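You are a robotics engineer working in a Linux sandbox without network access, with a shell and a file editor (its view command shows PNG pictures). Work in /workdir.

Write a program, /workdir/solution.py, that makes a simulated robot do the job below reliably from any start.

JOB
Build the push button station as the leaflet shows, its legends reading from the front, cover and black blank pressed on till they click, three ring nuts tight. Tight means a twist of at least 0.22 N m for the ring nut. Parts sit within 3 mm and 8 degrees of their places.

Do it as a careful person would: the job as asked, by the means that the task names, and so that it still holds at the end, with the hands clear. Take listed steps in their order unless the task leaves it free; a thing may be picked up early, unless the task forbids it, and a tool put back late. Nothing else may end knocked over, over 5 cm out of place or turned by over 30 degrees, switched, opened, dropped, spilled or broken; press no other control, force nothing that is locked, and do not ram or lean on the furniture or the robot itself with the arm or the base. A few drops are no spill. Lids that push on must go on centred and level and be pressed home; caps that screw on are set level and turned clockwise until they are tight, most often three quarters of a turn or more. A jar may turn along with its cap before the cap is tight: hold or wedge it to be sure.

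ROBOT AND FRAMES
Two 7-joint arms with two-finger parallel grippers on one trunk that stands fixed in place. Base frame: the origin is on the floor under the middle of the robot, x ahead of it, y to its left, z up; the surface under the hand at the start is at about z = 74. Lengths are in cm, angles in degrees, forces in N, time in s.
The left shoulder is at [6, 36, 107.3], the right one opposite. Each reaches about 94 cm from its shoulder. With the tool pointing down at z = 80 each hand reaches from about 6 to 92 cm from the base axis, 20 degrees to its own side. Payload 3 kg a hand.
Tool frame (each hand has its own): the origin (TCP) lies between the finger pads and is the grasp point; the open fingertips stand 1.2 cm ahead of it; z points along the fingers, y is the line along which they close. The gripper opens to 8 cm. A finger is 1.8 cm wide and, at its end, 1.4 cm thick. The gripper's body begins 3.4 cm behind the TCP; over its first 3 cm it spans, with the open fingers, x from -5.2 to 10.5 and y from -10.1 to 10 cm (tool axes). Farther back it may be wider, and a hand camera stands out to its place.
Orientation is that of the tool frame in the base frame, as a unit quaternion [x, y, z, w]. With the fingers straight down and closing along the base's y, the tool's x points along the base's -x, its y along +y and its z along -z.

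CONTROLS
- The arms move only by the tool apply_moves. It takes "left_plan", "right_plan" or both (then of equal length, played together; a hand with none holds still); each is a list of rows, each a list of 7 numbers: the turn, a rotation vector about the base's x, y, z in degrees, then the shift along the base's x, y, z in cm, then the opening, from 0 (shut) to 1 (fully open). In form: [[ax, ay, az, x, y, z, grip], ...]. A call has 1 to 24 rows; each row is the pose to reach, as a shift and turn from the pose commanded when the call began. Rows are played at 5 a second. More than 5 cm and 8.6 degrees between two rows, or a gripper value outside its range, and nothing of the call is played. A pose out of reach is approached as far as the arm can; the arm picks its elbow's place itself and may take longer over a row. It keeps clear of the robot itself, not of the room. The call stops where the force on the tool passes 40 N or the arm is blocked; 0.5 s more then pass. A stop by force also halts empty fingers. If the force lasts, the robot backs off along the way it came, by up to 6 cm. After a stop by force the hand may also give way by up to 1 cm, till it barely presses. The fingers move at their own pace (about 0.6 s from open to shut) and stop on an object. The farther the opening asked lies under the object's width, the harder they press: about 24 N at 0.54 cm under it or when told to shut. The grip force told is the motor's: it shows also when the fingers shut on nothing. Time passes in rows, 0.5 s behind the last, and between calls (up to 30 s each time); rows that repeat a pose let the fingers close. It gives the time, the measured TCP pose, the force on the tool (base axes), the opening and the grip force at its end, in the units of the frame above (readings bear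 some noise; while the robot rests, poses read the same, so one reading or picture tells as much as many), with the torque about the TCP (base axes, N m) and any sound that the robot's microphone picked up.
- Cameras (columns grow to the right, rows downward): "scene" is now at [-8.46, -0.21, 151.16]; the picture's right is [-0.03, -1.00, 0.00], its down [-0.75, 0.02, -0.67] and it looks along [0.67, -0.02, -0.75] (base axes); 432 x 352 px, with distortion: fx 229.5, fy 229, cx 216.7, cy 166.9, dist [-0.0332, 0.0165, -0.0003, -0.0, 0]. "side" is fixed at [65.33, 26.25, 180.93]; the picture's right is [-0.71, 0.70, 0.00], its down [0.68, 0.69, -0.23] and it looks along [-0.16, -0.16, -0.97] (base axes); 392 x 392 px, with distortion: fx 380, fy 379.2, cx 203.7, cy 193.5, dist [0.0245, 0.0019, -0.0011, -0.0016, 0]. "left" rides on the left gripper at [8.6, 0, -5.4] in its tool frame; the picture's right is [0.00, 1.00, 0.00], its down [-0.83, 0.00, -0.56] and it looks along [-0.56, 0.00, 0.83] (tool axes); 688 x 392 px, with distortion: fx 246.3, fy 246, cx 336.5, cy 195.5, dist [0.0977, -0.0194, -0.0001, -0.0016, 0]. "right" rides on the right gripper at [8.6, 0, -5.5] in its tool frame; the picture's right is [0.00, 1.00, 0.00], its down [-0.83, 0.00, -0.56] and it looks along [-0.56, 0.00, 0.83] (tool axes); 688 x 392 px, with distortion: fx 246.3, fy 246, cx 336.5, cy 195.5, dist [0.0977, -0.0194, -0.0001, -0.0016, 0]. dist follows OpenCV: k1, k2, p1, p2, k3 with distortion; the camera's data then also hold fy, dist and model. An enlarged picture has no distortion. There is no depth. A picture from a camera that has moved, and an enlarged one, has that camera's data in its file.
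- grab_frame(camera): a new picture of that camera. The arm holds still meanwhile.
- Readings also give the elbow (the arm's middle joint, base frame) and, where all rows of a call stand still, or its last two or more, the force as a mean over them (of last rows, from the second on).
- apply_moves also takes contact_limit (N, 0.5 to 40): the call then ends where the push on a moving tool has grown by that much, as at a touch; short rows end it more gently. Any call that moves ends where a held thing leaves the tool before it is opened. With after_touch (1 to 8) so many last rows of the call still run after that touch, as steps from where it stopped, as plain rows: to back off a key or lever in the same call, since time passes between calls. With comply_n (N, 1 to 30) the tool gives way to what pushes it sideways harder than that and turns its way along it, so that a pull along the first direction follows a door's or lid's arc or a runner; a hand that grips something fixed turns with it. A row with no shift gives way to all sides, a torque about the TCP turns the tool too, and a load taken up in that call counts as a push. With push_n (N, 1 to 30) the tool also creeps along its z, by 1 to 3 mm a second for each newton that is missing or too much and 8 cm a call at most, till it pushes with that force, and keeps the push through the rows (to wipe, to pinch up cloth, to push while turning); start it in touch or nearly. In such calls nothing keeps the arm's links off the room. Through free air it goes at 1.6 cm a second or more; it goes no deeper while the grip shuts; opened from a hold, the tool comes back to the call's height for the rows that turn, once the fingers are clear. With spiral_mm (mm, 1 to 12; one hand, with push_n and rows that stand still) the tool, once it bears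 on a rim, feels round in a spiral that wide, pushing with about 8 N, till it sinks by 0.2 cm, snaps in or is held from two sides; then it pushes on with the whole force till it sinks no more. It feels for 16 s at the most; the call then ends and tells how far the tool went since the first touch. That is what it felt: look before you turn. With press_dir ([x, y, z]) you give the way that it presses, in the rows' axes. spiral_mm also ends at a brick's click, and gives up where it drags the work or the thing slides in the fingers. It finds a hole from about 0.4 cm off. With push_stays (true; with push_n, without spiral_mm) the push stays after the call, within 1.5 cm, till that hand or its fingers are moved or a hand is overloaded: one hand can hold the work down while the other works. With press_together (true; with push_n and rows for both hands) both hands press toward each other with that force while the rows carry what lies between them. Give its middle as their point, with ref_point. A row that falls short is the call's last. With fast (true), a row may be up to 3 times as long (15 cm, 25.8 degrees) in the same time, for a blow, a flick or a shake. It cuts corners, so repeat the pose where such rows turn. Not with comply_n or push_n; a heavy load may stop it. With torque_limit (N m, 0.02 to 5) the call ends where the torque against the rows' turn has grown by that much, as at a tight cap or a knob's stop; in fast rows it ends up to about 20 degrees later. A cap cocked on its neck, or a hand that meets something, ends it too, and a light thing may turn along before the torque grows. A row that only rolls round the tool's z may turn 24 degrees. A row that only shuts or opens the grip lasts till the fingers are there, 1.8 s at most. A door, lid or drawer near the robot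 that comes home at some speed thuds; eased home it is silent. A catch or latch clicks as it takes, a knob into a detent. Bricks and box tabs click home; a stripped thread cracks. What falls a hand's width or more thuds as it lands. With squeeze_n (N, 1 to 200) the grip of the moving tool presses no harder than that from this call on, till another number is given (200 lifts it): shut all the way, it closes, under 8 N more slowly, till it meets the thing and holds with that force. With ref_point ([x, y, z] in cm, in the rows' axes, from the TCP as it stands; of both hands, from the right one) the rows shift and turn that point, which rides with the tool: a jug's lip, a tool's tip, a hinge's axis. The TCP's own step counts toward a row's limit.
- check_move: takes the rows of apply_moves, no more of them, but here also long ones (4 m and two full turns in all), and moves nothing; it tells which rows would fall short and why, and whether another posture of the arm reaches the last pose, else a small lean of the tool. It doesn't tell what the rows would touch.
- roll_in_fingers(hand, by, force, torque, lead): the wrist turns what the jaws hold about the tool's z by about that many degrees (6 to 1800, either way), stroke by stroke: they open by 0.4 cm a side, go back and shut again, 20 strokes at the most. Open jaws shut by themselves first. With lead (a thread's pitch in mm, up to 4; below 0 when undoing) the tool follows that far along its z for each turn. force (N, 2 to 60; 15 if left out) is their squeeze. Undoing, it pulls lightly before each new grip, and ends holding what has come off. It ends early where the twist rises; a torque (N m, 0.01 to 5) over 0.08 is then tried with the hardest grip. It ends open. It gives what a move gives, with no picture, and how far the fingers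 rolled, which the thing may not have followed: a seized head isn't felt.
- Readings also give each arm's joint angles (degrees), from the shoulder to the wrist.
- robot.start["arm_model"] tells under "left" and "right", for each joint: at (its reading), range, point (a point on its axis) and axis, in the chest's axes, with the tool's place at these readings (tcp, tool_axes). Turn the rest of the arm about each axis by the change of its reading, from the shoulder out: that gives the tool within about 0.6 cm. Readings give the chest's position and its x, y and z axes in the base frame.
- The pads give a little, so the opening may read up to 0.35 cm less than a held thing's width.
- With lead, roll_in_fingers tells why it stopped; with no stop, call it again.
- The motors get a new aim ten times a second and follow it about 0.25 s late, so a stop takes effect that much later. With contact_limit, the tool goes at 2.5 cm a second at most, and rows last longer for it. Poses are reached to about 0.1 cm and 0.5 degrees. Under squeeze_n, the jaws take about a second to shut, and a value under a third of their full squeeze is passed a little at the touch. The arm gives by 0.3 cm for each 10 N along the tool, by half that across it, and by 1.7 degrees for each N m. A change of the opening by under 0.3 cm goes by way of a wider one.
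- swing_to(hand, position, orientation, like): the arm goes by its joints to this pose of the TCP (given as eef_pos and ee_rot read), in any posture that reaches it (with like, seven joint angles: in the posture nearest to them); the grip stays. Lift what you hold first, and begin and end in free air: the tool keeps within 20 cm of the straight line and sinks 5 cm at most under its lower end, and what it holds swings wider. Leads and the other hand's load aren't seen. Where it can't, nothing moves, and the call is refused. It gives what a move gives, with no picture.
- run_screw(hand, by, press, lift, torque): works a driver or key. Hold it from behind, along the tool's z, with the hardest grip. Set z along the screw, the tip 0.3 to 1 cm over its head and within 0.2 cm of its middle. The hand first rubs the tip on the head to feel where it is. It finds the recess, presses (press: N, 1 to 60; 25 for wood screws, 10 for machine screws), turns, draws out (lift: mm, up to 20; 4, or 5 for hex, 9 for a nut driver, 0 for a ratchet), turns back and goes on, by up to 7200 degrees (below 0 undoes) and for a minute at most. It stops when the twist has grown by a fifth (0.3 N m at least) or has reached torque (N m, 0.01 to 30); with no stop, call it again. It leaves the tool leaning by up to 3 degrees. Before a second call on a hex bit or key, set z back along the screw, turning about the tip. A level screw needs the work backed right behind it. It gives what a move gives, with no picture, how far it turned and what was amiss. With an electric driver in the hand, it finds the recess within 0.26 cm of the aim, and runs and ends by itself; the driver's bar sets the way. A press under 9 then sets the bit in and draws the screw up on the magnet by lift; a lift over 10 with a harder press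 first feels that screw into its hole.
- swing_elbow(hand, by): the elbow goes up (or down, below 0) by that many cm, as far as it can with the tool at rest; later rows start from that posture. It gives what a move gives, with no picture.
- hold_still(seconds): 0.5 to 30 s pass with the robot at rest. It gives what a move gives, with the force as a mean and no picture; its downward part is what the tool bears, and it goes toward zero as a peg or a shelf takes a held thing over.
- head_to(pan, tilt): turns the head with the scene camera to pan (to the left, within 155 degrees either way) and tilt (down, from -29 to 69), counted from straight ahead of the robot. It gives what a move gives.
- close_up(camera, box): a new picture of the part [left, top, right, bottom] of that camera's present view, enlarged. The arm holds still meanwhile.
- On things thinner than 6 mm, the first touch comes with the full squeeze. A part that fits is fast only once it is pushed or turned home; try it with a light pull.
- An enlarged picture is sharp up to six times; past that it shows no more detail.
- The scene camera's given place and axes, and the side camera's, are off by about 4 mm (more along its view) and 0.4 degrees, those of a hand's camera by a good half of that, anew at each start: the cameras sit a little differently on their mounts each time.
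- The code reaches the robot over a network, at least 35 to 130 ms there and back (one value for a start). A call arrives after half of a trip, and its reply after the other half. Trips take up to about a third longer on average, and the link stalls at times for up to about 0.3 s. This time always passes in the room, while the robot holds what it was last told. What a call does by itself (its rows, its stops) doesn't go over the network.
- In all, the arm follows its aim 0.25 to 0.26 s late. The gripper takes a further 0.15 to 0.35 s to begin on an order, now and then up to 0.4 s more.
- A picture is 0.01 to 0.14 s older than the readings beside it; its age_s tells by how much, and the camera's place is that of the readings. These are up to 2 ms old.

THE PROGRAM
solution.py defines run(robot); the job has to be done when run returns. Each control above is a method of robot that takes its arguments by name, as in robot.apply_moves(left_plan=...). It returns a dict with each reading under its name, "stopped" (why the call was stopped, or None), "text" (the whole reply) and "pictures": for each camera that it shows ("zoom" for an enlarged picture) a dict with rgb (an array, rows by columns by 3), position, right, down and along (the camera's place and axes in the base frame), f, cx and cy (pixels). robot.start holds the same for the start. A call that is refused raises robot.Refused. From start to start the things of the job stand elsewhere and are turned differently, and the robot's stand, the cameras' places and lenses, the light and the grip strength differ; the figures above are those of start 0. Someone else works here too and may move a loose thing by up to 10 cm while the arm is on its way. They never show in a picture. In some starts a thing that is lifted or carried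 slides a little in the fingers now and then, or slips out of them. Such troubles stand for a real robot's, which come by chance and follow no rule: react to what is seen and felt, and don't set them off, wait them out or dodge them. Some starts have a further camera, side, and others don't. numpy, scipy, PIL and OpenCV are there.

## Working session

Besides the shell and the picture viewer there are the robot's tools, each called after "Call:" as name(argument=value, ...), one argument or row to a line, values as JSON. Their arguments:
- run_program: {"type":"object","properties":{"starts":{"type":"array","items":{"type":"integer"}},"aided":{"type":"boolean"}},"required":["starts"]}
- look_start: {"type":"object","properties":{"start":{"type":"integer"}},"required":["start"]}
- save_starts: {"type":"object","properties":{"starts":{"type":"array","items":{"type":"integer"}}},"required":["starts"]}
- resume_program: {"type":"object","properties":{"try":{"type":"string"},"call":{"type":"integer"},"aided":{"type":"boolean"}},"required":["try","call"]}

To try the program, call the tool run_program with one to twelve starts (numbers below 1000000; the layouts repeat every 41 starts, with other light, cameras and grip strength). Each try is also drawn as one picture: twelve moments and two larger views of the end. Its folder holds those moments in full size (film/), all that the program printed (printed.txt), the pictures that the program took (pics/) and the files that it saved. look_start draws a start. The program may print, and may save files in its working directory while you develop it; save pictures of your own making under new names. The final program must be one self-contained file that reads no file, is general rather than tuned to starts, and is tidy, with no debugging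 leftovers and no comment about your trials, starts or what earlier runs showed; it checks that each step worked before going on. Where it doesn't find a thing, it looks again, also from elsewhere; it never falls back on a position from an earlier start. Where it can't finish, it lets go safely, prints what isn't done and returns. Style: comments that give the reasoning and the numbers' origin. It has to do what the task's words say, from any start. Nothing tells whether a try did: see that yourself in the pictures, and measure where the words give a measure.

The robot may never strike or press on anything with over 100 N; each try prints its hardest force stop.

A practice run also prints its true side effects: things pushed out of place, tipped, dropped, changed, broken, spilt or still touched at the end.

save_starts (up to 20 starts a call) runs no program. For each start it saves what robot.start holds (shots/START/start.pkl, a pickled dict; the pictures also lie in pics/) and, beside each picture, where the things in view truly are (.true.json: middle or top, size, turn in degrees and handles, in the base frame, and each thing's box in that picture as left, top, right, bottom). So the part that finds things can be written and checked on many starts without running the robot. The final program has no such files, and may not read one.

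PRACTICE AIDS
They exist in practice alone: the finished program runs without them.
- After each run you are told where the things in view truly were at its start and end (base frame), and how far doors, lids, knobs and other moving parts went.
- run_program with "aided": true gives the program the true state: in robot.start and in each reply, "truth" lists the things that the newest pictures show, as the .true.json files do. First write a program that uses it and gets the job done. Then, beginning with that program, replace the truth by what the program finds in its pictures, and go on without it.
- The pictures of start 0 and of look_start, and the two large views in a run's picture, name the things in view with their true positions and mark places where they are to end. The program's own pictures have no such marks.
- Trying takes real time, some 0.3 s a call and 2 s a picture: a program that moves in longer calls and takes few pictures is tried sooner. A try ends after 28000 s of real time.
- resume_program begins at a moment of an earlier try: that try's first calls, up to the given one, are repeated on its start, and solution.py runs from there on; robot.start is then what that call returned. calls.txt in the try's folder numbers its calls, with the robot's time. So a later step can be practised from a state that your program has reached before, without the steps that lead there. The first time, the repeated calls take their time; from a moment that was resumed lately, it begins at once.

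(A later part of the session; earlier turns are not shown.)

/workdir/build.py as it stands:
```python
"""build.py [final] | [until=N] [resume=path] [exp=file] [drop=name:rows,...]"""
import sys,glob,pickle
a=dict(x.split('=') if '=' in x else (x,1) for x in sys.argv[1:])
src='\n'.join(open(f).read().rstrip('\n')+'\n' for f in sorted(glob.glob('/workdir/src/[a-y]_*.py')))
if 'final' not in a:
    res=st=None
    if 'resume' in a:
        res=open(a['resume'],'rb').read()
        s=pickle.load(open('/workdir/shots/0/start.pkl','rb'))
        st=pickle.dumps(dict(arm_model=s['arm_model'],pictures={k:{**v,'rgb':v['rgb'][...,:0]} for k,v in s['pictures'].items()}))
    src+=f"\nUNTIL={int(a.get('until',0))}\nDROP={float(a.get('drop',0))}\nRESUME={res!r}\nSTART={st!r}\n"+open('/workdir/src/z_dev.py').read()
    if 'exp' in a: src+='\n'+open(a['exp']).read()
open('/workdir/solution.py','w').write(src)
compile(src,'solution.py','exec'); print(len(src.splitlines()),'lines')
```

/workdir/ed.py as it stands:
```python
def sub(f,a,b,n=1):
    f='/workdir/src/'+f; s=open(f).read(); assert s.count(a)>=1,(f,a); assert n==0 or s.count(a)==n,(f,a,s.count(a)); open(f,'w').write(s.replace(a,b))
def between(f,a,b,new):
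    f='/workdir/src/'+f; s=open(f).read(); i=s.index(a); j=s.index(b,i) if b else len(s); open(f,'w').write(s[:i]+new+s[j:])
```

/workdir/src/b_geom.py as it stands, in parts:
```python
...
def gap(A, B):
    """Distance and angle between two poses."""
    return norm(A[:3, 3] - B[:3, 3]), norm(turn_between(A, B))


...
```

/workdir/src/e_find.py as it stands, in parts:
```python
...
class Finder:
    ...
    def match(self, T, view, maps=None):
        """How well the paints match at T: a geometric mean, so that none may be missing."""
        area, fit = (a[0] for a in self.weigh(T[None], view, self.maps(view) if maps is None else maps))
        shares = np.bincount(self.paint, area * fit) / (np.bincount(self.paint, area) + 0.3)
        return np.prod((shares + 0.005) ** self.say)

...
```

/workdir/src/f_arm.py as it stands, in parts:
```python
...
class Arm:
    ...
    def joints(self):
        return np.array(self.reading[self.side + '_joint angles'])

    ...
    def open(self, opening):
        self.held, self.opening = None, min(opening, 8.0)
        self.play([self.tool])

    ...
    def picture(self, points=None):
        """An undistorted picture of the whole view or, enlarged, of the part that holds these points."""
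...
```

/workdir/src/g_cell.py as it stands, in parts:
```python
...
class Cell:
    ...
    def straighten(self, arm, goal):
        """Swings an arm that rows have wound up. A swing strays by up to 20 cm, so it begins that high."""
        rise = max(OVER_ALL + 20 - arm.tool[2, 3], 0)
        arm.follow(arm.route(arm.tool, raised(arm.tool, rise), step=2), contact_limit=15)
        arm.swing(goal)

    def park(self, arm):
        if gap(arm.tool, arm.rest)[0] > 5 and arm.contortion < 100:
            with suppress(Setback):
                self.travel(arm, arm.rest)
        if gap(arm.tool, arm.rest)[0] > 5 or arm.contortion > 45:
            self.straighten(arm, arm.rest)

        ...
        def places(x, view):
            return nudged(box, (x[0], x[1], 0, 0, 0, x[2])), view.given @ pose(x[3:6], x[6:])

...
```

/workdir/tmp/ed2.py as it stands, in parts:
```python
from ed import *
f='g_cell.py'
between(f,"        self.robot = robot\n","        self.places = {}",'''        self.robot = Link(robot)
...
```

Call:
run_program(
  starts=[404,445],
  aided=true,
)

```text
start 404: the program ran to its end; ended at 1011 s after 536 calls; force stops 0; side effects: none; picture: runs/053_start404/film.png
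truly, at the start (base frame, cm): white button operator middle [25.6, 14.2, 77.9], turned 49.0 degrees; white legend plate middle [34.0, -33.0, 75.9], turned -90.0 degrees; green button operator middle [39.4, 33.4, 75.9], turned 150.0 degrees; green legend plate middle [34.0, -40.0, 75.9], turned -90.0 degrees; red button operator middle [65.3, 16.6, 77.4], turned 81.0 degrees; red legend plate middle [34.0, -26.0, 75.9], turned -90.0 degrees; station cover middle [54.8, -8.0, 76.5], turned -90.0 degrees; ring nut middle [45.0, -27.5, 75.4], turned -90.0 degrees; ring nut middle [50.4, -30.3, 75.4], turned -11.0 degrees; ring nut middle [44.7, -37.6, 75.4], turned 39.0 degrees; black hole blank middle [55.0, 12.0, 75.7], turned -90.0 degrees; station box middle [43.0, -7.0, 76.8], turned -90.0 degrees; green kit board middle [44.0, -8.0, 75.0], turned -90.0 degrees; leaflet middle [83.4, -5.1, 87.3], turned -92.0 degrees
truly, at the end (base frame, cm): white button operator middle [42.6, 1.8, 79.0], turned 88.0 degrees; white legend plate middle [43.2, 1.8, 79.9], turned -91.0 degrees; green button operator middle [42.6, -4.7, 79.0], turned -91.0 degrees; green legend plate middle [43.2, -4.7, 79.9], turned -90.0 degrees; red button operator middle [42.5, -11.2, 79.0], turned 88.0 degrees; red legend plate middle [43.1, -11.2, 79.9], turned -91.0 degrees; station cover middle [43.0, -8.0, 79.1], turned -90.0 degrees; ring nut middle [42.6, 1.8, 80.6], turned -102.0 degrees; ring nut middle [42.6, -4.7, 80.6], turned -56.0 degrees; ring nut middle [42.5, -11.2, 80.6], turned -14.0 degrees; black hole blank middle [42.5, -17.7, 79.9], turned -172.0 degrees; blue work shirt middle [56.7, -57.7, 78.4]; orange relay middle [51.9, -87.2, 77.7], turned -90.0 degrees
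Setback: the red plate is not to be seen
The station is built.
t 1010.7 wall 1051

start 445: the program ran to its end; ended at 1039 s after 539 calls; force stops 0; side effects: none; picture: runs/053_start445/film.png
truly, at the start (base frame, cm): white button operator middle [25.6, 14.2, 77.9], turned 49.0 degrees; white legend plate middle [34.0, -33.0, 75.9], turned -90.0 degrees; green button operator middle [39.4, 33.4, 75.9], turned 150.0 degrees; green legend plate middle [34.0, -40.0, 75.9], turned -90.0 degrees; red button operator middle [65.3, 16.6, 77.4], turned 81.0 degrees; red legend plate middle [34.0, -26.0, 75.9], turned -90.0 degrees; station cover middle [54.8, -8.0, 76.5], turned -90.0 degrees; ring nut middle [45.0, -27.5, 75.4], turned -90.0 degrees; ring nut middle [50.4, -30.3, 75.4], turned -11.0 degrees; ring nut middle [44.7, -37.6, 75.4], turned 39.0 degrees; black hole blank middle [55.0, 12.0, 75.7], turned -90.0 degrees; station box middle [43.0, -7.0, 76.8], turned -90.0 degrees; green kit board middle [44.0, -8.0, 75.0], turned -90.0 degrees; leaflet middle [83.4, -5.1, 87.3], turned -92.0 degrees; blue work shirt middle [56.7, -57.7, 78.4]
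truly, at the end (base frame, cm): white button operator middle [42.6, 1.8, 79.0], turned 88.0 degrees; white legend plate middle [43.2, 1.9, 79.9], turned -90.0 degrees; green button operator middle [42.6, -4.6, 79.0], turned -91.0 degrees; green legend plate middle [43.2, -4.7, 79.9], turned -89.0 degrees; red button operator middle [42.6, -11.1, 79.0], turned 90.0 degrees; red legend plate middle [43.2, -11.1, 79.9], turned -89.0 degrees; station cover middle [43.0, -7.9, 79.1], turned -90.0 degrees; ring nut middle [42.6, -11.1, 80.6], turned 170.0 degrees; ring nut middle [42.6, 1.8, 80.6], turned 121.0 degrees; ring nut middle [42.6, -4.6, 80.6], turned 33.0 degrees; black hole blank middle [42.6, -17.7, 79.9], turned 168.0 degrees; blue work shirt middle [56.7, -57.7, 78.4]; orange relay middle [51.9, -87.2, 77.7], turned -90.0 degrees
Setback: the red plate is not to be seen
The station is built.
t 1039.2 wall 1109
```

```bash
cd /workdir && python3 build.py final >/dev/null && cmp solution.py old/solution_052.py && for r in 053_start404 053_start445; do echo $r; awk '/FIT red plate/{s=1} /FIT white nut/{s=0} s' runs/$r/log.txt | sed 's/  */ /g; s/, /,/g' | grep -v -E "settle|lower" | cut -c1-190 | head -48; done
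```

```text
053_start404
[204 355s] FIT red plate (wall 288)
[204 355s] LOCATE red plate (wall 288)
[205 361s] travel.move r 23 [ 28.97 -62.55 105.48] y-0.5 l0.1 F [0.1,0.8,0.4] Tz 0.02 w 5.14 J [-35,-36,-14,154,-9,61,-41] 
[207 367s] travel.move l 24 [53.34 2.11 91.91] y-0.0 l0.2 F [-0.3,0.1,-0.6] Tz -0.01 w 5.14 J [-81,-41,112,117,47,56,5] 
[208 370s] travel.move l 13 [ 32.17 -25.41 87.88] y0.1 l0.3 F [0.2,0.7,-0.4] Tz 0.0 w 5.14 J [-89,-37,152,99,22,49,54] 
[208 370s] STRAIGHTEN left (wall 299)
[209 377s] park.straighten l 9 {'contact_limit': 15} [ 31.67 -25.33 103.89] y0.1 l0.3 F [0.1,-0.6,0.1] Tz 0.02 w 5.14 
[210 382s] swing left [-36.4,-34.6,-12.7,153.8,-8.0,60.3,-43.0] None
[216 384s] sight#87 red plate v40 [0.67] [ 34.11 -26.17 75.71] h0.0 t0.3 err [ 0.11 -0.17 -0.05] true y-90.0 t0
[218 390s] travel.move l 17 [33.08 15.27 98.89] y0.1 l0.3 F [0.2,0.6,-0.7] Tz 0.05 w 5.14 J [4,-36,35,161,25,53,18] 
[219 390s] picture v41 tool differs [0.01 0.04 0.01] 0.08
[219 390s] sight#88 red plate v41 [0.41] [ 33.98 -25.42 75.91] h-0.5 t0.4 err [-0.02 0.58 0.15] true y-90.0 t0
[221 395s] travel.move l 20 [50.01 25.46 99.23] y-119.9 l0.3 F [0.3,0.8,0.6] Tz 0.01 w 5.14 J [7,-10,6,143,1,47,-107] 
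[222 395s] picture v42 tool differs [ 0.04 0.04 -0.03] 0.05
[222 395s] sight#89 red plate v42 [0.33] [ 33.97 -25.94 75.88] h0.5 t0.2 err [-0.04 0.06 0.12] true y-90.0 t0
[223 400s] travel.move l 20 [ 29.17 63.12 105.08] y-0.2 l0.0 F [0.2,-0.2,0.5] Tz -0.04 w 5.14 J [-38,-34,-11,154,-7,60,-44] 
[225 404s] travel.move r 13 [ 39.58 -29.11 101.35] y0.1 l14.9 F [0.3,-0.7,-0.4] Tz 0.02 w 5.14 J [-11,-25,20,149,11,70,2] 
[226 404s] picture v43 tool differs [-0.04 -0.01 -0.05] 0.09
[226 404s] sight#90 red plate v43 [0.71] [ 33.93 -25.96 75.61] h-0.4 t0.0 err [-0.07 0.04 -0.15] true y-90.0 t0
[228 409s] travel.move r 22 [ 50.41 -38.47 99.11] y120.3 l0.4 F [-0.1,0.1,-0.1] Tz 0.02 w 5.14 J [-1,-11,-2,144,-1,47,-123] 
[229 409s] picture v44 tool differs [-0.08 0.02 -0.03] 0.09
[229 409s] sight#91 red plate v44 [0.53] [ 33.62 -25.69 75.52] h-0.2 t0.5 err [-0.38 0.31 -0.24] true y-90.0 t0
[229 409s] SETBACK Setback the red plate is not to be seen
[229 409s] FREE_HANDS (wall 328)
[229 409s] RECHECK (wall 328)
[229 409s] LOCATE box (wall 328)
[231 415s] travel.move r 20 [36.71 -7.03 93.05] y-0.0 l0.4 F [0.1,0.1,0.1] Tz 0.0 w 5.14 J [9,-9,36,151,9,37,37] 
[232 415s] picture v45 tool differs [-0.01 -0.01 -0.03] 0.12
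[232 415s] sight#92 station v45 [0.61,0.61] [42.94 -8.02 74.9 ] h-0.2 t0.0 err [-0.06 -0.02 0. ] true y-90.0 t0
[232 415s] FIT red plate (wall 342)
[232 415s] LOCATE red plate (wall 342)
[233 427s] travel.move r 20 [ 29.36 -63.18 105.33] y-0.2 l0.4 F [0.9,0.3,-1.2] Tz 0.02 w 5.14 J [-32,-34,-17,153,-11,60,-40] 
[239 430s] sight#93 red plate v49 [0.68] [ 34.1 -26.17 75.72] h0.1 t0.3 err [ 0.1 -0.17 -0.04] true y-90.0 t0
[241 436s] travel.move l 24 [53.4 1.68 92.1 ] y-0.2 l0.2 F [-0.3,0.7,0.6] Tz 0.02 w 5.14 J [8,20,29,119,-14,45,45] 
[242 440s] travel.move l 13 [ 30.9 -26.26 87.43] y0.2 l0.2 F [-0.3,-0.4,0.3] Tz -0.04 w 5.14 J [42,39,30,98,-24,49,83] 
[243 440s] HUNT red plate left (wall 357)
[243 440s] sight#94 red plate v50 [0.56,0.56] [ 34.15 -25.94 75.79] h0.1 t0.6 err [0.15 0.06 0.03] true y-90.0 t0
[245 446s] travel.move l 24 [ 35.23 -29.59 91.43] y-179.9 l0.3 F [-0.7,0.4,0.0] Tz 0.02 w 5.14 J [26,57,57,81,-49,69,-90] 
[246 448s] travel.move l 12 [ 36.67 -30.82 92.72] y120.0 l0.2 F [0.2,-0.7,-0.4] Tz -0.02 w 5.14 J [26,62,63,74,-55,75,-151] 
[247 448s] picture v51 tool differs [ 0.06 -0. -0.04] 0.09
[249 454s] travel.move l 22 [ 35.64 -21.12 92.66] y-105.0 l0.2 F [0.3,0.6,0.1] Tz 0.01 w 5.14 J [18,38,51,104,-35,56,-21] 
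[250 454s] picture v52 tool differs [ 0.06 0.07 -0.02] 0.04
[250 454s] fit#95 see_station station v[50] q0.68 d[0.18 0.12 0.04] r[ 0. -0. -0.05] -> [43.12 -7.91 74.94] h-0.2 t0.0 err [0.12 0.09 0.04] true y-90.0 t0
[250 454s] fit#96 see_station station v[51] q0.73 d[-0.13 0.02 -0.03] r[0. 0. 0.35] -> [43. -7.89 74.87] h0.2 t0.0 err [-0.01 0.11 -0.03] true y-90.0 t0
[250 454s] fit#97 see_station station v[52] q0.70 d[ 0.17 -0.1 -0.02] r[ 0. 0. -0.46] -> [43.16 -7.98 74.88] h-0.3 t0.0 err [ 0.16 0.02 -0.02] true y-90.0 t0
[250 454s] hunt#98 red plate v[50,51,52] [0.66,0.66,0.66,0.66,0.66,0.66,0.66,0.66,0.39] [ 34.05 -25.96 75.88] h0.1 t1.2 err [0.06 0.03 0.12] true y-90.0 t0
[250 454s] fit#99 see_neighbours white nut v[50] q0.67 d[ 0.02 -0.03 -0.02] r[ 0.14 0.28 -0.58] -> [ 45.18 -27.45 74.87] h135.3 t0.9 err [ 0.18 0.05 -0.03] true y-90.0 t0
[250 454s] CHOOSE red plate left (wall 384)
053_start445
[211 375s] FIT red plate (wall 316)
[211 375s] LOCATE red plate (wall 316)
[212 380s] travel.move r 23 [ 28.9 -62.97 105.14] y-0.1 l0.3 F [0.1,0.3,-0.5] Tz 0.05 w 5.15 J [-36,-35,-13,154,-8,60,-42] 
[214 386s] travel.move l 24 [53.05 1.82 92.15] y-0.2 l0.2 F [0.2,0.2,-0.2] Tz -0.04 w 5.17 J [-84,-36,115,117,42,54,8] 
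[215 389s] travel.move l 13 [ 32.24 -25.27 87.56] y0.3 l0.2 F [0.7,0.4,0.2] Tz -0.02 w 5.17 J [-88,-38,152,99,23,48,54] 
[215 389s] STRAIGHTEN left (wall 326)
[216 396s] park.straighten l 9 {'contact_limit': 15} [ 32.14 -25.07 103.83] y0.2 l0.4 F [1.2,0.1,-0.9] Tz -0.02 w 5.17 
[217 401s] swing left [-36.7,-34.6,-12.2,153.8,-8.2,60.3,-42.7] None
[223 403s] sight#87 red plate v40 [0.68] [ 34.06 -25.92 75.62] h-0.5 t0.3 err [ 0.06 0.08 -0.14] true y-90.0 t0
[225 409s] travel.move l 17 [32.66 15.44 99.15] y0.1 l0.2 F [0.6,0.7,-0.6] Tz 0.03 w 5.17 J [5,-38,35,161,26,54,18] 
[226 409s] picture v41 tool differs [-0.02 0. 0.05] 0.06
[226 409s] sight#88 red plate v41 [0.0] [ 34.69 -26.27 75.8 ] h37.2 t0.0 err [ 0.69 -0.27 0.04] true y-90.0 t0
[228 414s] travel.move l 20 [50.52 25.91 98.86] y-119.9 l0.3 F [0.6,-0.3,-0.1] Tz 0.04 w 5.17 J [7,-9,6,142,1,47,-108] 
[229 414s] picture v42 tool differs [ 0.11 -0. 0.01] 0.19
[229 414s] sight#89 red plate v42 [0.3] [ 33.95 -25.1 75.5 ] h170.1 t0.1 err [-0.05 0.9 -0.26] true y-90.0 t0
[230 420s] travel.move l 20 [ 29.05 62.94 105.35] y-0.2 l0.4 F [0.2,0.5,-0.5] Tz 0.03 w 5.17 J [-39,-34,-10,154,-6,61,-44] 
[232 423s] travel.move r 13 [ 39.65 -28.62 101.73] y-0.1 l14.9 F [0.0,-0.5,0.4] Tz -0.02 w 5.15 J [-11,-25,22,148,12,70,2] 
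[233 423s] sight#90 red plate v43 [0.67] [ 33.94 -25.93 75.6 ] h-0.2 t0.0 err [-0.06 0.07 -0.16] true y-90.0 t0
[235 428s] travel.move r 22 [ 50.46 -38.53 99.01] y120.1 l0.3 F [0.2,-0.2,-0.2] Tz 0.01 w 5.15 J [-2,-11,-2,144,0,47,-123] 
[236 428s] picture v44 tool differs [-0.01 0.08 -0.02] 0.09
[236 428s] sight#91 red plate v44 [0.56] [ 33.75 -25.72 75.49] h-0.2 t0.6 err [-0.25 0.28 -0.27] true y-90.0 t0
[236 428s] SETBACK Setback the red plate is not to be seen
[236 428s] FREE_HANDS (wall 356)
[236 428s] RECHECK (wall 356)
[236 428s] LOCATE box (wall 356)
[238 434s] travel.move r 20 [36.54 -7.02 93.29] y-0.0 l0.3 F [0.0,-1.6,0.1] Tz -0.02 w 5.15 J [5,-11,40,151,11,37,35] 
[239 434s] picture v45 tool differs [ 0.01 0.02 -0.02] 0.08
[239 434s] sight#92 station v45 [0.58,0.58] [42.97 -7.92 74.9 ] h-0.0 t0.0 err [-0.03 0.08 0. ] true y-90.0 t0
[239 434s] FIT red plate (wall 368)
[239 434s] LOCATE red plate (wall 368)
[240 447s] travel.move r 20 [ 29.03 -63.08 105.25] y-0.1 l0.4 F [0.1,0.0,0.3] Tz 0.03 w 5.15 J [-33,-35,-16,154,-11,61,-41] 
[246 449s] sight#93 red plate v49 [0.68] [ 34.06 -25.92 75.62] h-0.5 t0.3 err [ 0.06 0.08 -0.14] true y-90.0 t0
[248 456s] travel.move l 24 [53.19 1.62 92.08] y0.0 l0.2 F [0.5,0.1,-0.2] Tz 0.03 w 5.17 J [7,20,30,119,-14,45,46] 
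[249 459s] travel.move l 13 [ 30.78 -25.96 87.26] y-0.1 l0.2 F [0.4,0.3,0.5] Tz 0.01 w 5.17 J [42,39,30,99,-24,49,83] 
[250 459s] picture v50 tool differs [-0.04 0.03 0.01] 0.09
[250 459s] HUNT red plate left (wall 383)
[250 459s] sight#94 red plate v50 [0.55,0.55] [ 34.19 -25.97 75.69] h-0.2 t0.7 err [ 0.19 0.03 -0.07] true y-90.0 t0
[252 466s] travel.move l 24 [ 35.35 -29.26 91.21] y179.9 l0.3 F [0.1,-0.2,-0.5] Tz 0.02 w 5.17 J [26,56,56,82,-48,68,-91] 
[253 469s] travel.move l 12 [ 36.68 -30.5 92.75] y120.2 l0.3 F [0.1,0.1,0.2] Tz -0.01 w 5.17 J [26,61,63,76,-54,74,-151] 
[254 469s] picture v51 tool differs [ 0.02 -0.11 0.01] 0.20
[256 474s] travel.move l 22 [ 35.46 -20.74 92.6 ] y-105.0 l0.2 F [-0.1,0.5,0.7] Tz 0.01 w 5.17 J [17,38,52,104,-35,56,-21] 
[257 474s] picture v52 tool differs [0.1 0. 0.01] 0.10
[257 474s] fit#95 see_station station v[50] q0.65 d[ 0.21 -0.02 0.02] r[ 0. -0. -0.06] -> [43.18 -7.94 74.92] h-0.1 t0.0 err [0.18 0.06 0.02] true y-90.0 t0
[257 474s] fit#96 see_station station v[51] q0.69 d[-0.07 0.02 0.01] r[ 0. 0. -0.16] -> [43.11 -7.92 74.91] h-0.3 t0.0 err [0.12 0.08 0.01] true y-90.0 t0
[257 474s] fit#97 see_station station v[52] q0.66 d[ 0.14 -0.11 -0.03] r[ 0. -0. -0.32] -> [43.25 -8.03 74.87] h-0.6 t0.0 err [ 0.26 -0.03 -0.03] true y-90.0 t0
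[257 474s] hunt#98 red plate v[50,51,52] [0.64,0.64,0.64,0.64,0.64,0.64,0.64,0.64,0.36] [ 34.06 -25.99 75.85] h-0.2 t1.4 err [0.06 0.01 0.09] true y-90.0 t0
[257 474s] fit#99 see_neighbours white nut v[50] q0.55 d[-0.1 0.03 0.01] r[ 0.08 -0.02 3.03] -> [ 45.12 -27.46 74.89] h92.7 t1.1 err [ 0.13 0.04 -0.01] true y-90.0 t0
[257 474s] CHOOSE red plate left (wall 413)
```

```bash
cd /workdir && sed -n 1400,1541p solution.py; awk '/FIT green plate/{s=1} /FIT red plate/{s=0} s' runs/053_start404/log.txt | sed 's/  */ /g; s/, /,/g' | grep -E "travel|carry|plan|swing|STRAI|LOCATE" | cut -c1-190 | head -30
```

```text
        """The arms, that one first which best reaches all these points."""
        poses = pose(np.array(points) + (0, 0, 4))
        return sorted(self.arms, key=lambda arm: abs(norm(arm.wrist(poses @ DOWN) - arm.shoulder, axis=1) - 44).max()
                      + 3 * (gap(arm.tool, arm.rest)[0] < 5))

    def spot(self, name, view):
        """Looks on the bench for a thing, around its last place; gives the score, 0 if it isn't there."""
        shape = self.attend(name, view)
        point = apply(self.places[name], shape.middle)
        found = sight(shape, view, view.blockers, self.places[name])
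        found.sort(key=lambda f: norm(apply(f[1], shape.middle) - point) / 50 - f[0])
        if not found or found[0][0] < SEEN:
            return 0
        score, self.places[name] = found[0]
        return score

    def hunt(self, name, arm, views):
        """Looks from two more sides for a part that may lie anyhow; true if it is there."""
        shape, last = SHAPES[name], self.places[name]
        starts = [last] + ([self.places[name]] if self.spot(name, views[0]) else [])
        point = np.r_[apply(last, shape.middle)[:2], BOARD + 3]
        for turn in (105, -105):
            with suppress(Setback):
                self.go_and_face([arm], point, 23 + shape.radius / 2, yaw_and_lean(views[0].tool)[0] + turn)
                views.append(arm.picture(point + (10 + shape.radius) * np.r_[np.eye(3), -np.eye(3)] * (1, 1, 0.3)))
        for view in views:
            self.see_station(view)
        self.attend(name, *views)
        levels = np.where(ndimage.binary_dilation(self.board, iterations=3), BOARD, TABLE)
        twins = [apply(T, shape.middle) for other, T in self.things(name) if other is shape]
        if name in self.engaged:
            self.places[name], quality = measure(shape, last, views, (0.2, 0.2, 0.4, 4, 4, 20 if shape is NUT else 2))
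            if quality > 1.5 * SEEN:
                return True
        for score, T in hunter(shape).hunt(views, self.things(name), point, levels, starts):
            if score > SURE and all(norm(apply(T, shape.middle) - twin) > 1 for twin in twins):
                # A nut has no wrong side.
                self.places[name] = T @ shape.over if shape is NUT and tilt(T) > 90 else T
                return True
        return False

    def leads(self, name):
        """Where a thing may be: its last place, what the head sees, what the hands see from high up, its seat."""
        def sightings(view):
            shape = self.attend(name, view)
            return [T for score, T in sight(shape, view, view.blockers, tries=7)[:2] if score > FAINT]

        if name in self.places:
            yield self.places[name]
        yield from sightings(self.head_view())
        middle = np.r_[PLAN[self.board].mean(0), BOARD]
        for arm, yaw in product(self.arms, (0, 120)):
            with suppress(Setback):
                self.go_and_face([arm], middle + (0, 22 * arm.sign, 0), 36, -yaw * arm.sign)
                yield from sightings(arm.picture())
        if name in self.strayed:
            yield self.seat(name)

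    def locate(self, name, arms=None):
        """Finds a thing with a hand camera; gives the arm and its views."""
        shape, last, searched = SHAPES[name], self.places.get(name), []
        for T in self.leads(name):
            point = apply(T, shape.middle)
            if any(norm(point - other) < 5 for other in searched) and name in SEATS:
                continue
            self.places[name] = T
            goal = self.places['box'] @ SEATS.get(name, np.eye(4))
            with suppress(Setback):
                arm = self.go_and_face(arms or self.handiest(point, goal[:3, 3]), point, 19 + shape.radius / 2,
                                       60 * (len(searched) % 2))
                views = [arm.picture()]
                plain = name not in self.strayed and self.spot(name, views[0]) > (SURE if name in SEATS else 0)
                if plain or name in SEATS and self.hunt(name, arm, views):
                    self.see_rails(name, views)
                    self.places[name] = resolved(shape, self.places[name], views)
                    return arm, views
            del self.places[name]
            if name == 'box' and last is not None:
                self.places[name] = last            # the seats need a frame
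            searched.append(point)
        raise Setback(f'the {name} is not to be seen')

    def see_rails(self, name, views):
        """The rails near a part: wood on the board, where both their foot and their top would show it."""
        spots = np.mgrid[-8:8:0.2, -8:8:0.2, 0:1].reshape(3, -1).T + (*self.places[name][:2, 3], BOARD)
        found = np.zeros(len(spots), bool)
        for view in views:
            wood = view.paints['wood'] * ~view.covered(view.hand + self.things())
            found |= (sample(wood, view.project(spots + [[(0, 0, 0.15)], [(0, 0, 0.75)]])) > 0.5).all(0)
        spots = spots[found & on_plan(self.board, spots)]
        self.rails = np.r_[spots + (0, 0, 0.4), spots + (0, 0, 0.85)]

    def see_neighbours(self, name, view):
        """The head camera's places are too rough for the gaps between the parts, and may be out of date."""
        for other in self.places.keys() & SEATS.keys() - {name}:
            shape, T = SHAPES[other], self.places[other]
            point = apply(T, shape.middle)
            if norm(point - self.places[name][:3, 3]) < 14 and view.inside(view.project([point]), 30).all():
                self.attend(other, view)
                T, quality = measure(shape, T, [view], (0.5, 0.5, 0.3, 1, 1, 10))
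                if quality > 2 * SEEN:
                    self.places[other] = T
                elif not view.hidden(point[None]).any():
                    self.spot(other, view)

    def calibrate(self, arm):
        """Finds how the camera sits on its mount: the box has to be at one place in all views."""
        views = self.locate('box', [arm])[1]
        box = self.places['box']
        for yaw, lean in ((-75, 0), (0, 30), (75, 0)):
            self.go_and_face([arm], apply(box, BOX.middle), 20, yaw, lean)
            views.append(arm.picture(apply(box, BOX.corners)))
        self.attend('box', *views)

        def places(x, view):
            return nudged(box, (x[0], x[1], 0, 0, 0, x[2])), view.given @ pose(x[3:6], x[6:])

        # The mount's spread is the one that the robot's description gives.
        x, quality = align(BOX, views, places, (0.3, 0.3, 0.5, 0.25, 0.25, 0.45, 0.3, 0.3, 0.3))
        if quality < 2 * SEEN:
            raise Setback(f'the views of the {arm.side} camera disagree')
        self.places['box'], arm.correction = places(x, views[0])[0], pose(x[3:6], x[6:])

    def see_station(self, view):
        """Measures the station anew, as it slides at a touch; false if it is not about where it was."""
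        shape = self.attend('box', view)
        T, quality = measure(shape, self.places['box'], [view], (0.25, 0.25, 0.03, 0.01, 0.01, 1.5))
        if quality > 1.5 * SEEN:
            self.places['box'] = at(T, (*T[:2, 3], BOARD))
        return quality > 1.5 * SEEN

    def recheck(self):
        """A mishap may have shoved the station or, till the cover is on, knocked an operator out of its socket."""
        before = self.places['box']
        view, = self.locate('box')[1]
        for name in self.engaged & self.places.keys():
            self.places[name] = self.places['box'] @ inv(before) @ self.places[name]
        for name in self.built if 'cover' not in (*self.built, *self.engaged) else ():
            T, quality = measure(self.attend(name, view), self.seat(name), [view], (0.1, 0.1, 0.05, 1, 1, 2))
            if quality < 2 * SEEN or not np.less(gap(T, self.seat(name)), (0.3, 4)).all():
                self.suspects.add(name)

[179 313s] LOCATE green plate (wall 244)
[180 319s] travel.move l 24 [ 28.85 62.75 105.36] y-0.1 l0.4 F [-0.7,0.6,0.0] Tz -0.04 w 5.14 J [-87,-42,35,153,25,65,-71] 
[181 320s] travel.move l 4 [ 29.09 63. 105.36] y-0.2 l0.5 F [0.2,0.0,0.6] Tz -0.02 w 5.14 J [-87,-41,36,153,24,65,-70] 
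[183 323s] travel.move r 12 [ 37.32 -40.01 87.19] y-0.4 l30.1 F [-0.3,0.4,-0.1] Tz 0.02 w 6.4 J [-20,0,14,151,-3,59,-3] 
[185 323s] plan right pick [ 33.99 -40.01 76.88] y-0.1 l20.0 w 4.4 place ('[43.16 -4.73 80.76] y0.1 l20.0',0) FINAL
[186 326s] travel.move r 7 [ 36.2 -40.07 83.26] y-0.2 l20.0 F [0.6,-0.4,-0.8] Tz 0.01 w 5.6 J [-20,0,13,160,-4,40,-4] 
[193 339s] carry.move r 24 [ 59.67 -17.17 78.52] y0.1 l19.7 F [0.4,-0.7,-1.0] Tz -0.01 w 4.35 
[194 342s] carry.move r 12 [42.91 -4.79 86.22] y0.1 l20.2 F [0.2,0.1,-0.5] Tz 0.02 w 4.35 
```

```bash
cd /workdir && cat > tmp/post.py <<'E'
import glob,re,sys,numpy as np
rows=[];short=[]
for f in sorted(glob.glob('runs/0[3-9]*/log.txt')):
    if int(f[5:8])<int(sys.argv[1]): continue
    cur={'l':None,'r':None}
    def flush(h):
        if cur[h] and cur[h]['n']: rows.append(cur[h])
        cur[h]=None
    for l in open(f):
        m=re.match(r'\[(\d+) (\d+)s\]\s+(\S+) ([lr]) \d+ .*?\[\s*([-\d.]+)\s+([-\d.]+)\s+([-\d.]+)\s*\].* J (\[.*?\])',l)
        s=re.match(r'\[(\d+) (\d+)s\]\s+swing (l|r)\w+ (\[.*?\])',l)
        if m:
            h=m[4];J=np.array(eval(m[8]));p=np.array([float(m[i]) for i in (5,6,7)])
            if abs(p[1])>61 and abs(p[0]-29)<2 and abs(p[2]-105.3)<1.5:
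                flush(h);cur[h]=dict(f=f,call=m[1],h=h,J=J,mx=0,n=0)
            elif cur[h]:
                cur[h]['n']+=1
                if abs(J[[2,4]]).max()>cur[h]['mx']: cur[h].update(mx=abs(J[[2,4]]).max(),at=p,JJ=J)
        elif s:
            h=s[3];flush(h);cur[h]=dict(f=f,call=s[1],h=h,J=np.array(eval(s[4])),mx=0,n=0)
    flush('l');flush('r')
j3=np.array([r['J'][2] for r in rows]);mx=np.array([r['mx'] for r in rows])
print(len(rows))
for lo in range(-50,50,10):
    k=(j3>=lo)&(j3<lo+10)
    if k.any(): print(lo,k.sum(),np.percentile(mx[k],[50,90,100]).round(),(mx[k]>100).sum())
for r in sorted(rows,key=lambda r:-r['mx'])[:16]: print(r['f'][5:-8],r['call'],r['h'],r['J'].round().astype(int),r['at'].round(),r['JJ'])
E
./py tmp/post.py 36
```

```text
475
-50 4 [39. 68. 78.] 0
-40 72 [ 28.  48. 118.] 3
-30 189 [ 30.  54. 146.] 4
-20 101 [ 32. 116. 134.] 12
-10 48 [ 48. 116. 138.] 6
0 22 [ 47.  76. 122.] 2
10 15 [ 70. 120. 141.] 4
20 12 [136. 144. 146.] 9
30 11 [137. 152. 157.] 10
40 1 [130. 130. 130.] 1
051_start318 173 l [-83 -39  32 153  22  64 -68] [ 32. -25.  88.] [-92 -36 157 100  18  48  56]
051_start322 64 r [-87 -41  35 153  24  64 -70] [34. 20. 88.] [-90 -31 152 109  20  44 -70]
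053_start404 181 l [-87 -41  36 153  24  65 -70] [ 32. -25.  88.] [-89 -37 152  99  22  49  54]
053_start445 184 l [-83 -39  32 153  22  64 -68] [ 32. -25.  88.] [-88 -38 152  99  23  48  54]
036_start125 88 r [-80 -39  29 153  20  63 -66] [52.  5. 93.] [-106  -26  146  111   19   49 -195]
046_start30 2 r [-25 -36 -23 153 -15  62 -37] [36. 18. 93.] [ -87  -25  146  111   18   50 -191]
047_start289 90 r [-80 -39  29 153  20  63 -66] [60. -8. 84.] [-118  -36  144  113   32   41  -83]
048_start302 64 r [-75 -37  24 153  16  62 -63] [55. -3. 84.] [-110  -33  144  117   30   39  -76]
036_start97 64 r [-78 -37  27 153  18  62 -64] [55. -3. 84.] [-108  -34  142  117   33   40  -78]
051_start318 60 r [-89 -42  37 153  26  65 -72] [41. 26. 86.] [-90 -51 142  84  36  57 -67]
036_start99 215 r [-69 -35  19 154  12  61 -59] [59. -4. 97.] [-113  -23  141  109   18   54 -190]
053_start404 64 r [-75 -36  24 153  16  61 -63] [55. -8. 84.] [-110  -30  141  123   33   37  -82]
047_start296 36 r [-46 -34  -3 154  -2  60 -48] [ 37. -17.  93.] [-110   24  138  161  -25   40   49]
036_start97 235 l [-84 -39  32 153  22  64 -68] [43. -3. 84.] [-88 -28 137 128  34  36 -67]
048_start302 227 l [-86 -40  34 153  24  65 -70] [55. 17. 83.] [-113  -28  137  130   36   34 -102]
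046_start71 89 r [-77 -38  26 153  18  63 -64] [ 55. -18.  84.] [-114  -26  136  132   34   34  -93]
```

View /workdir/runs/052_start404/film/07_394s.png

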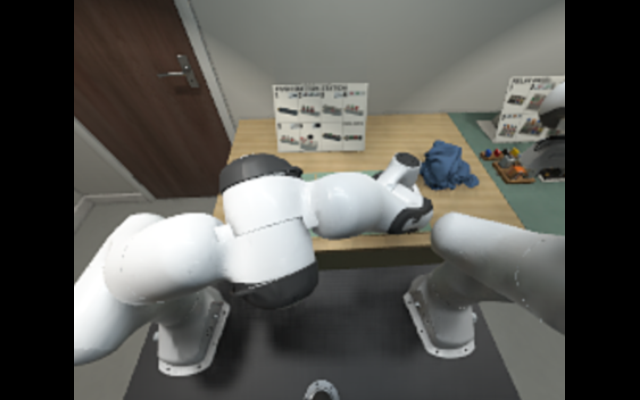

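```bash
cd /workdir; ls runs/*/log.txt | wc -l; grep -H "STOP " runs/*/log.txt | grep -v -E "hand\): contact|STOP contact|torque grew|it sank|held thing left" | sed 's/  */ /g' | cut -c6-330 | awk -F'STOP' '{print substr($1,1,150) " ## " substr($2,1,110)}' | tail -40; echo; python3 - <<'E'
import glob
for f in sorted(glob.glob('/workdir/runs/0[3-9]*/calls.txt')):
    rows=[l.split() for l in open(f)]
    T=[0]+[float(r[1]) for r in rows]
    L=[(k+1,round(T[k+1]-T[k],1)) for k in range(3,len(rows)) if rows[k][3]=='apply_moves' and 15<T[k+1]-T[k]<20 and abs(T[k]-T[k-1]-1.8)<.25]
    if L and int(f[14:17])>=35: print(f[14:-10],L)
E
```

```text
140
025_start4/log.txt:[8 793s] tap.press l 8 {'push_n': 30, 'press_dir': [0, 0, -1]} [52.8 -7.83 81.99] y0.1 l0.1 F [0.5, 0.3, 0.9] Tz 0.01 w 0.0  ##  row 7 (left hand): the force on the tool passed its limit at 40 N (the readings are from after the stop) {'st
025_start4/log.txt:[27 822s] tap.press l 8 {'push_n': 30, 'press_dir': [0, 0, -1]} [52.73 -7.81 81.98] y-0.0 l0.2 F [-0.7, 1.7, 3.0] Tz -0.03 w 1.4  ##  row 3 (left hand): the force on the tool passed its limit at 40 N (the readings are from after the stop) {'st
031_start14/log.txt:[361 678s] put_down.feel l 15 {'contact_limit': 3} [43.78 13.27 76.44] y-120.6 l6.7 F [-0.5, 0.2, -1.4] Tz -0.04 w 5.6  ##  row 10 (left hand): the force on the tool passed its limit at 40 N (the readings are from after the stop) {'s
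031_start14/log.txt:[430 831s] put_down.feel l 15 {'contact_limit': 3} [43.74 13.26 76.58] y-120.4 l12.7 F [-0.2, 0.4, -1.6] Tz 0.01 w 5.61  ##  row 10 (left hand): the force on the tool passed its limit at 40 N (the readings are from after the stop) {'s
031_start14/log.txt:[898 1854s] put_down.feel l 15 {'contact_limit': 3} [43.78 13.17 76.59] y-120.3 l13.5 F [-0.8, -0.1, -2.0] Tz 0.0 w 5.58  ##  row 10 (left hand): the force on the tool passed its limit at 40 N (the readings are from after the stop) {'s
031_start18/log.txt:[369 710s] grip.feel r 9 {'contact_limit': 4} [ 48.17 -28.37 76.15] y1.6 l0.3 F [-0.4, -0.7, -0.8] Tz -0.01 w 5.6  ##  row 9 (right hand): the force on the tool passed its limit at 40 N (the readings are from after the stop) {'s
035_start94/log.txt:[99 177s] carry.move l 23 [34.43 20.02 82.77] y-55.5 l1.0 F [-0.7, 0.7, -0.2] Tz 0.0 w 2.08  ##  row 7 (left hand): the force on the tool passed its limit at 44 N (the readings are from after the stop) {'st
037_start129/log.txt:[141 243s] make_room.drag r 16 {'push_n': 4, 'press_dir': [0, 0, -1]} [ 56.44 -12.98 78.57] y45.0 l0.3 F [-0.4, -0.3, 0.1] Tz 0.0 ##  row 6 (right hand): the force on the tool passed its limit at 40 N (the readings are from after the stop) {'s
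047_start296/log.txt:[197 318s] grip.move r 2 [ 33.99 -49.93 81.47] y-0.1 l1.0 F [0.1, -0.6, 0.1] Tz 0.02 w 5.62  ##  row 1 (right hand): the arm was blocked (arm near the robot's body) {'stops so far': 1}

036_start124 [(110, 18.5)]
036_start127 [(58, 17.8)]
037_start137 [(88, 17.8)]
038_start130 [(118, 18.4)]
039_start24 [(335, 18.6)]
039_start25 [(117, 18.1)]
042_start30 [(59, 17.7), (118, 18.4)]
042_start32 [(82, 18.0), (109, 18.0)]
042_start33 [(79, 17.8)]
042_start37 [(246, 18.0)]
042_start38 [(106, 18.2)]
044_start30 [(118, 16.7)]
045_start30 [(59, 17.7)]
046_start235 [(107, 18.1)]
047_start294 [(83, 18.3)]
048_start298 [(239, 18.0)]
048_start303 [(115, 18.2)]
051_start320 [(210, 18.0)]
051_start326 [(279, 17.6)]
052_start401 [(107, 18.0), (223, 18.0)]
052_start406 [(227, 17.7)]
052_start407 [(84, 18.4)]
053_start445 [(307, 17.6)]
```

```bash
cd /workdir && cp -r src old/src_v9 && cat > tmp/p.py <<'E'
from ed import sub
sub('g_cell.py','''        if gap(arm.tool, arm.rest)[0] > 5 or arm.contortion > 45:
            self.straighten(arm, arm.rest)''','''        # At rest the upper arm is rolled by about -15 degrees. From past 10, a reach across winds it up to its end.
        if gap(arm.tool, arm.rest)[0] > 5 or arm.contortion > 45 or arm.joints[2] > 10:
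            self.straighten(arm, arm.rest)''')
sub('g_cell.py','''                views = [arm.picture()]
                plain =''','''                views = [arm.picture()]
                searched.append(point)
                plain =''')
sub('g_cell.py','''                self.places[name] = last            # the seats need a frame
            searched.append(point)
''','''                self.places[name] = last            # the seats need a frame
''')
E
./py tmp/p.py; diff -r src old/src_v9; grep -h " swing " runs/05[013]_*/log.txt | sed 's/.*swing//' | awk '{print $1,$4}' | tr -d ',' | awk '{k=$1" "int(($2+100)/5)*5-100; c[k]++} END{for(k in c) print k,c[k]}' | sort -k1,1 -k2n
```

```text
diff -r src/g_cell.py old/src_v9/g_cell.py
155,156c155
<         # At rest the upper arm is rolled by about -15 degrees. From past 10, a reach across winds it up to its end.
<         if gap(arm.tool, arm.rest)[0] > 5 or arm.contortion > 45 or arm.joints[2] > 10:
---
>         if gap(arm.tool, arm.rest)[0] > 5 or arm.contortion > 45:
307d305
<                 searched.append(point)
315a314
>             searched.append(point)
left -15 14
right -15 29
```

```bash
cd /workdir && python3 build.py
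```

```text
2270 lines
```

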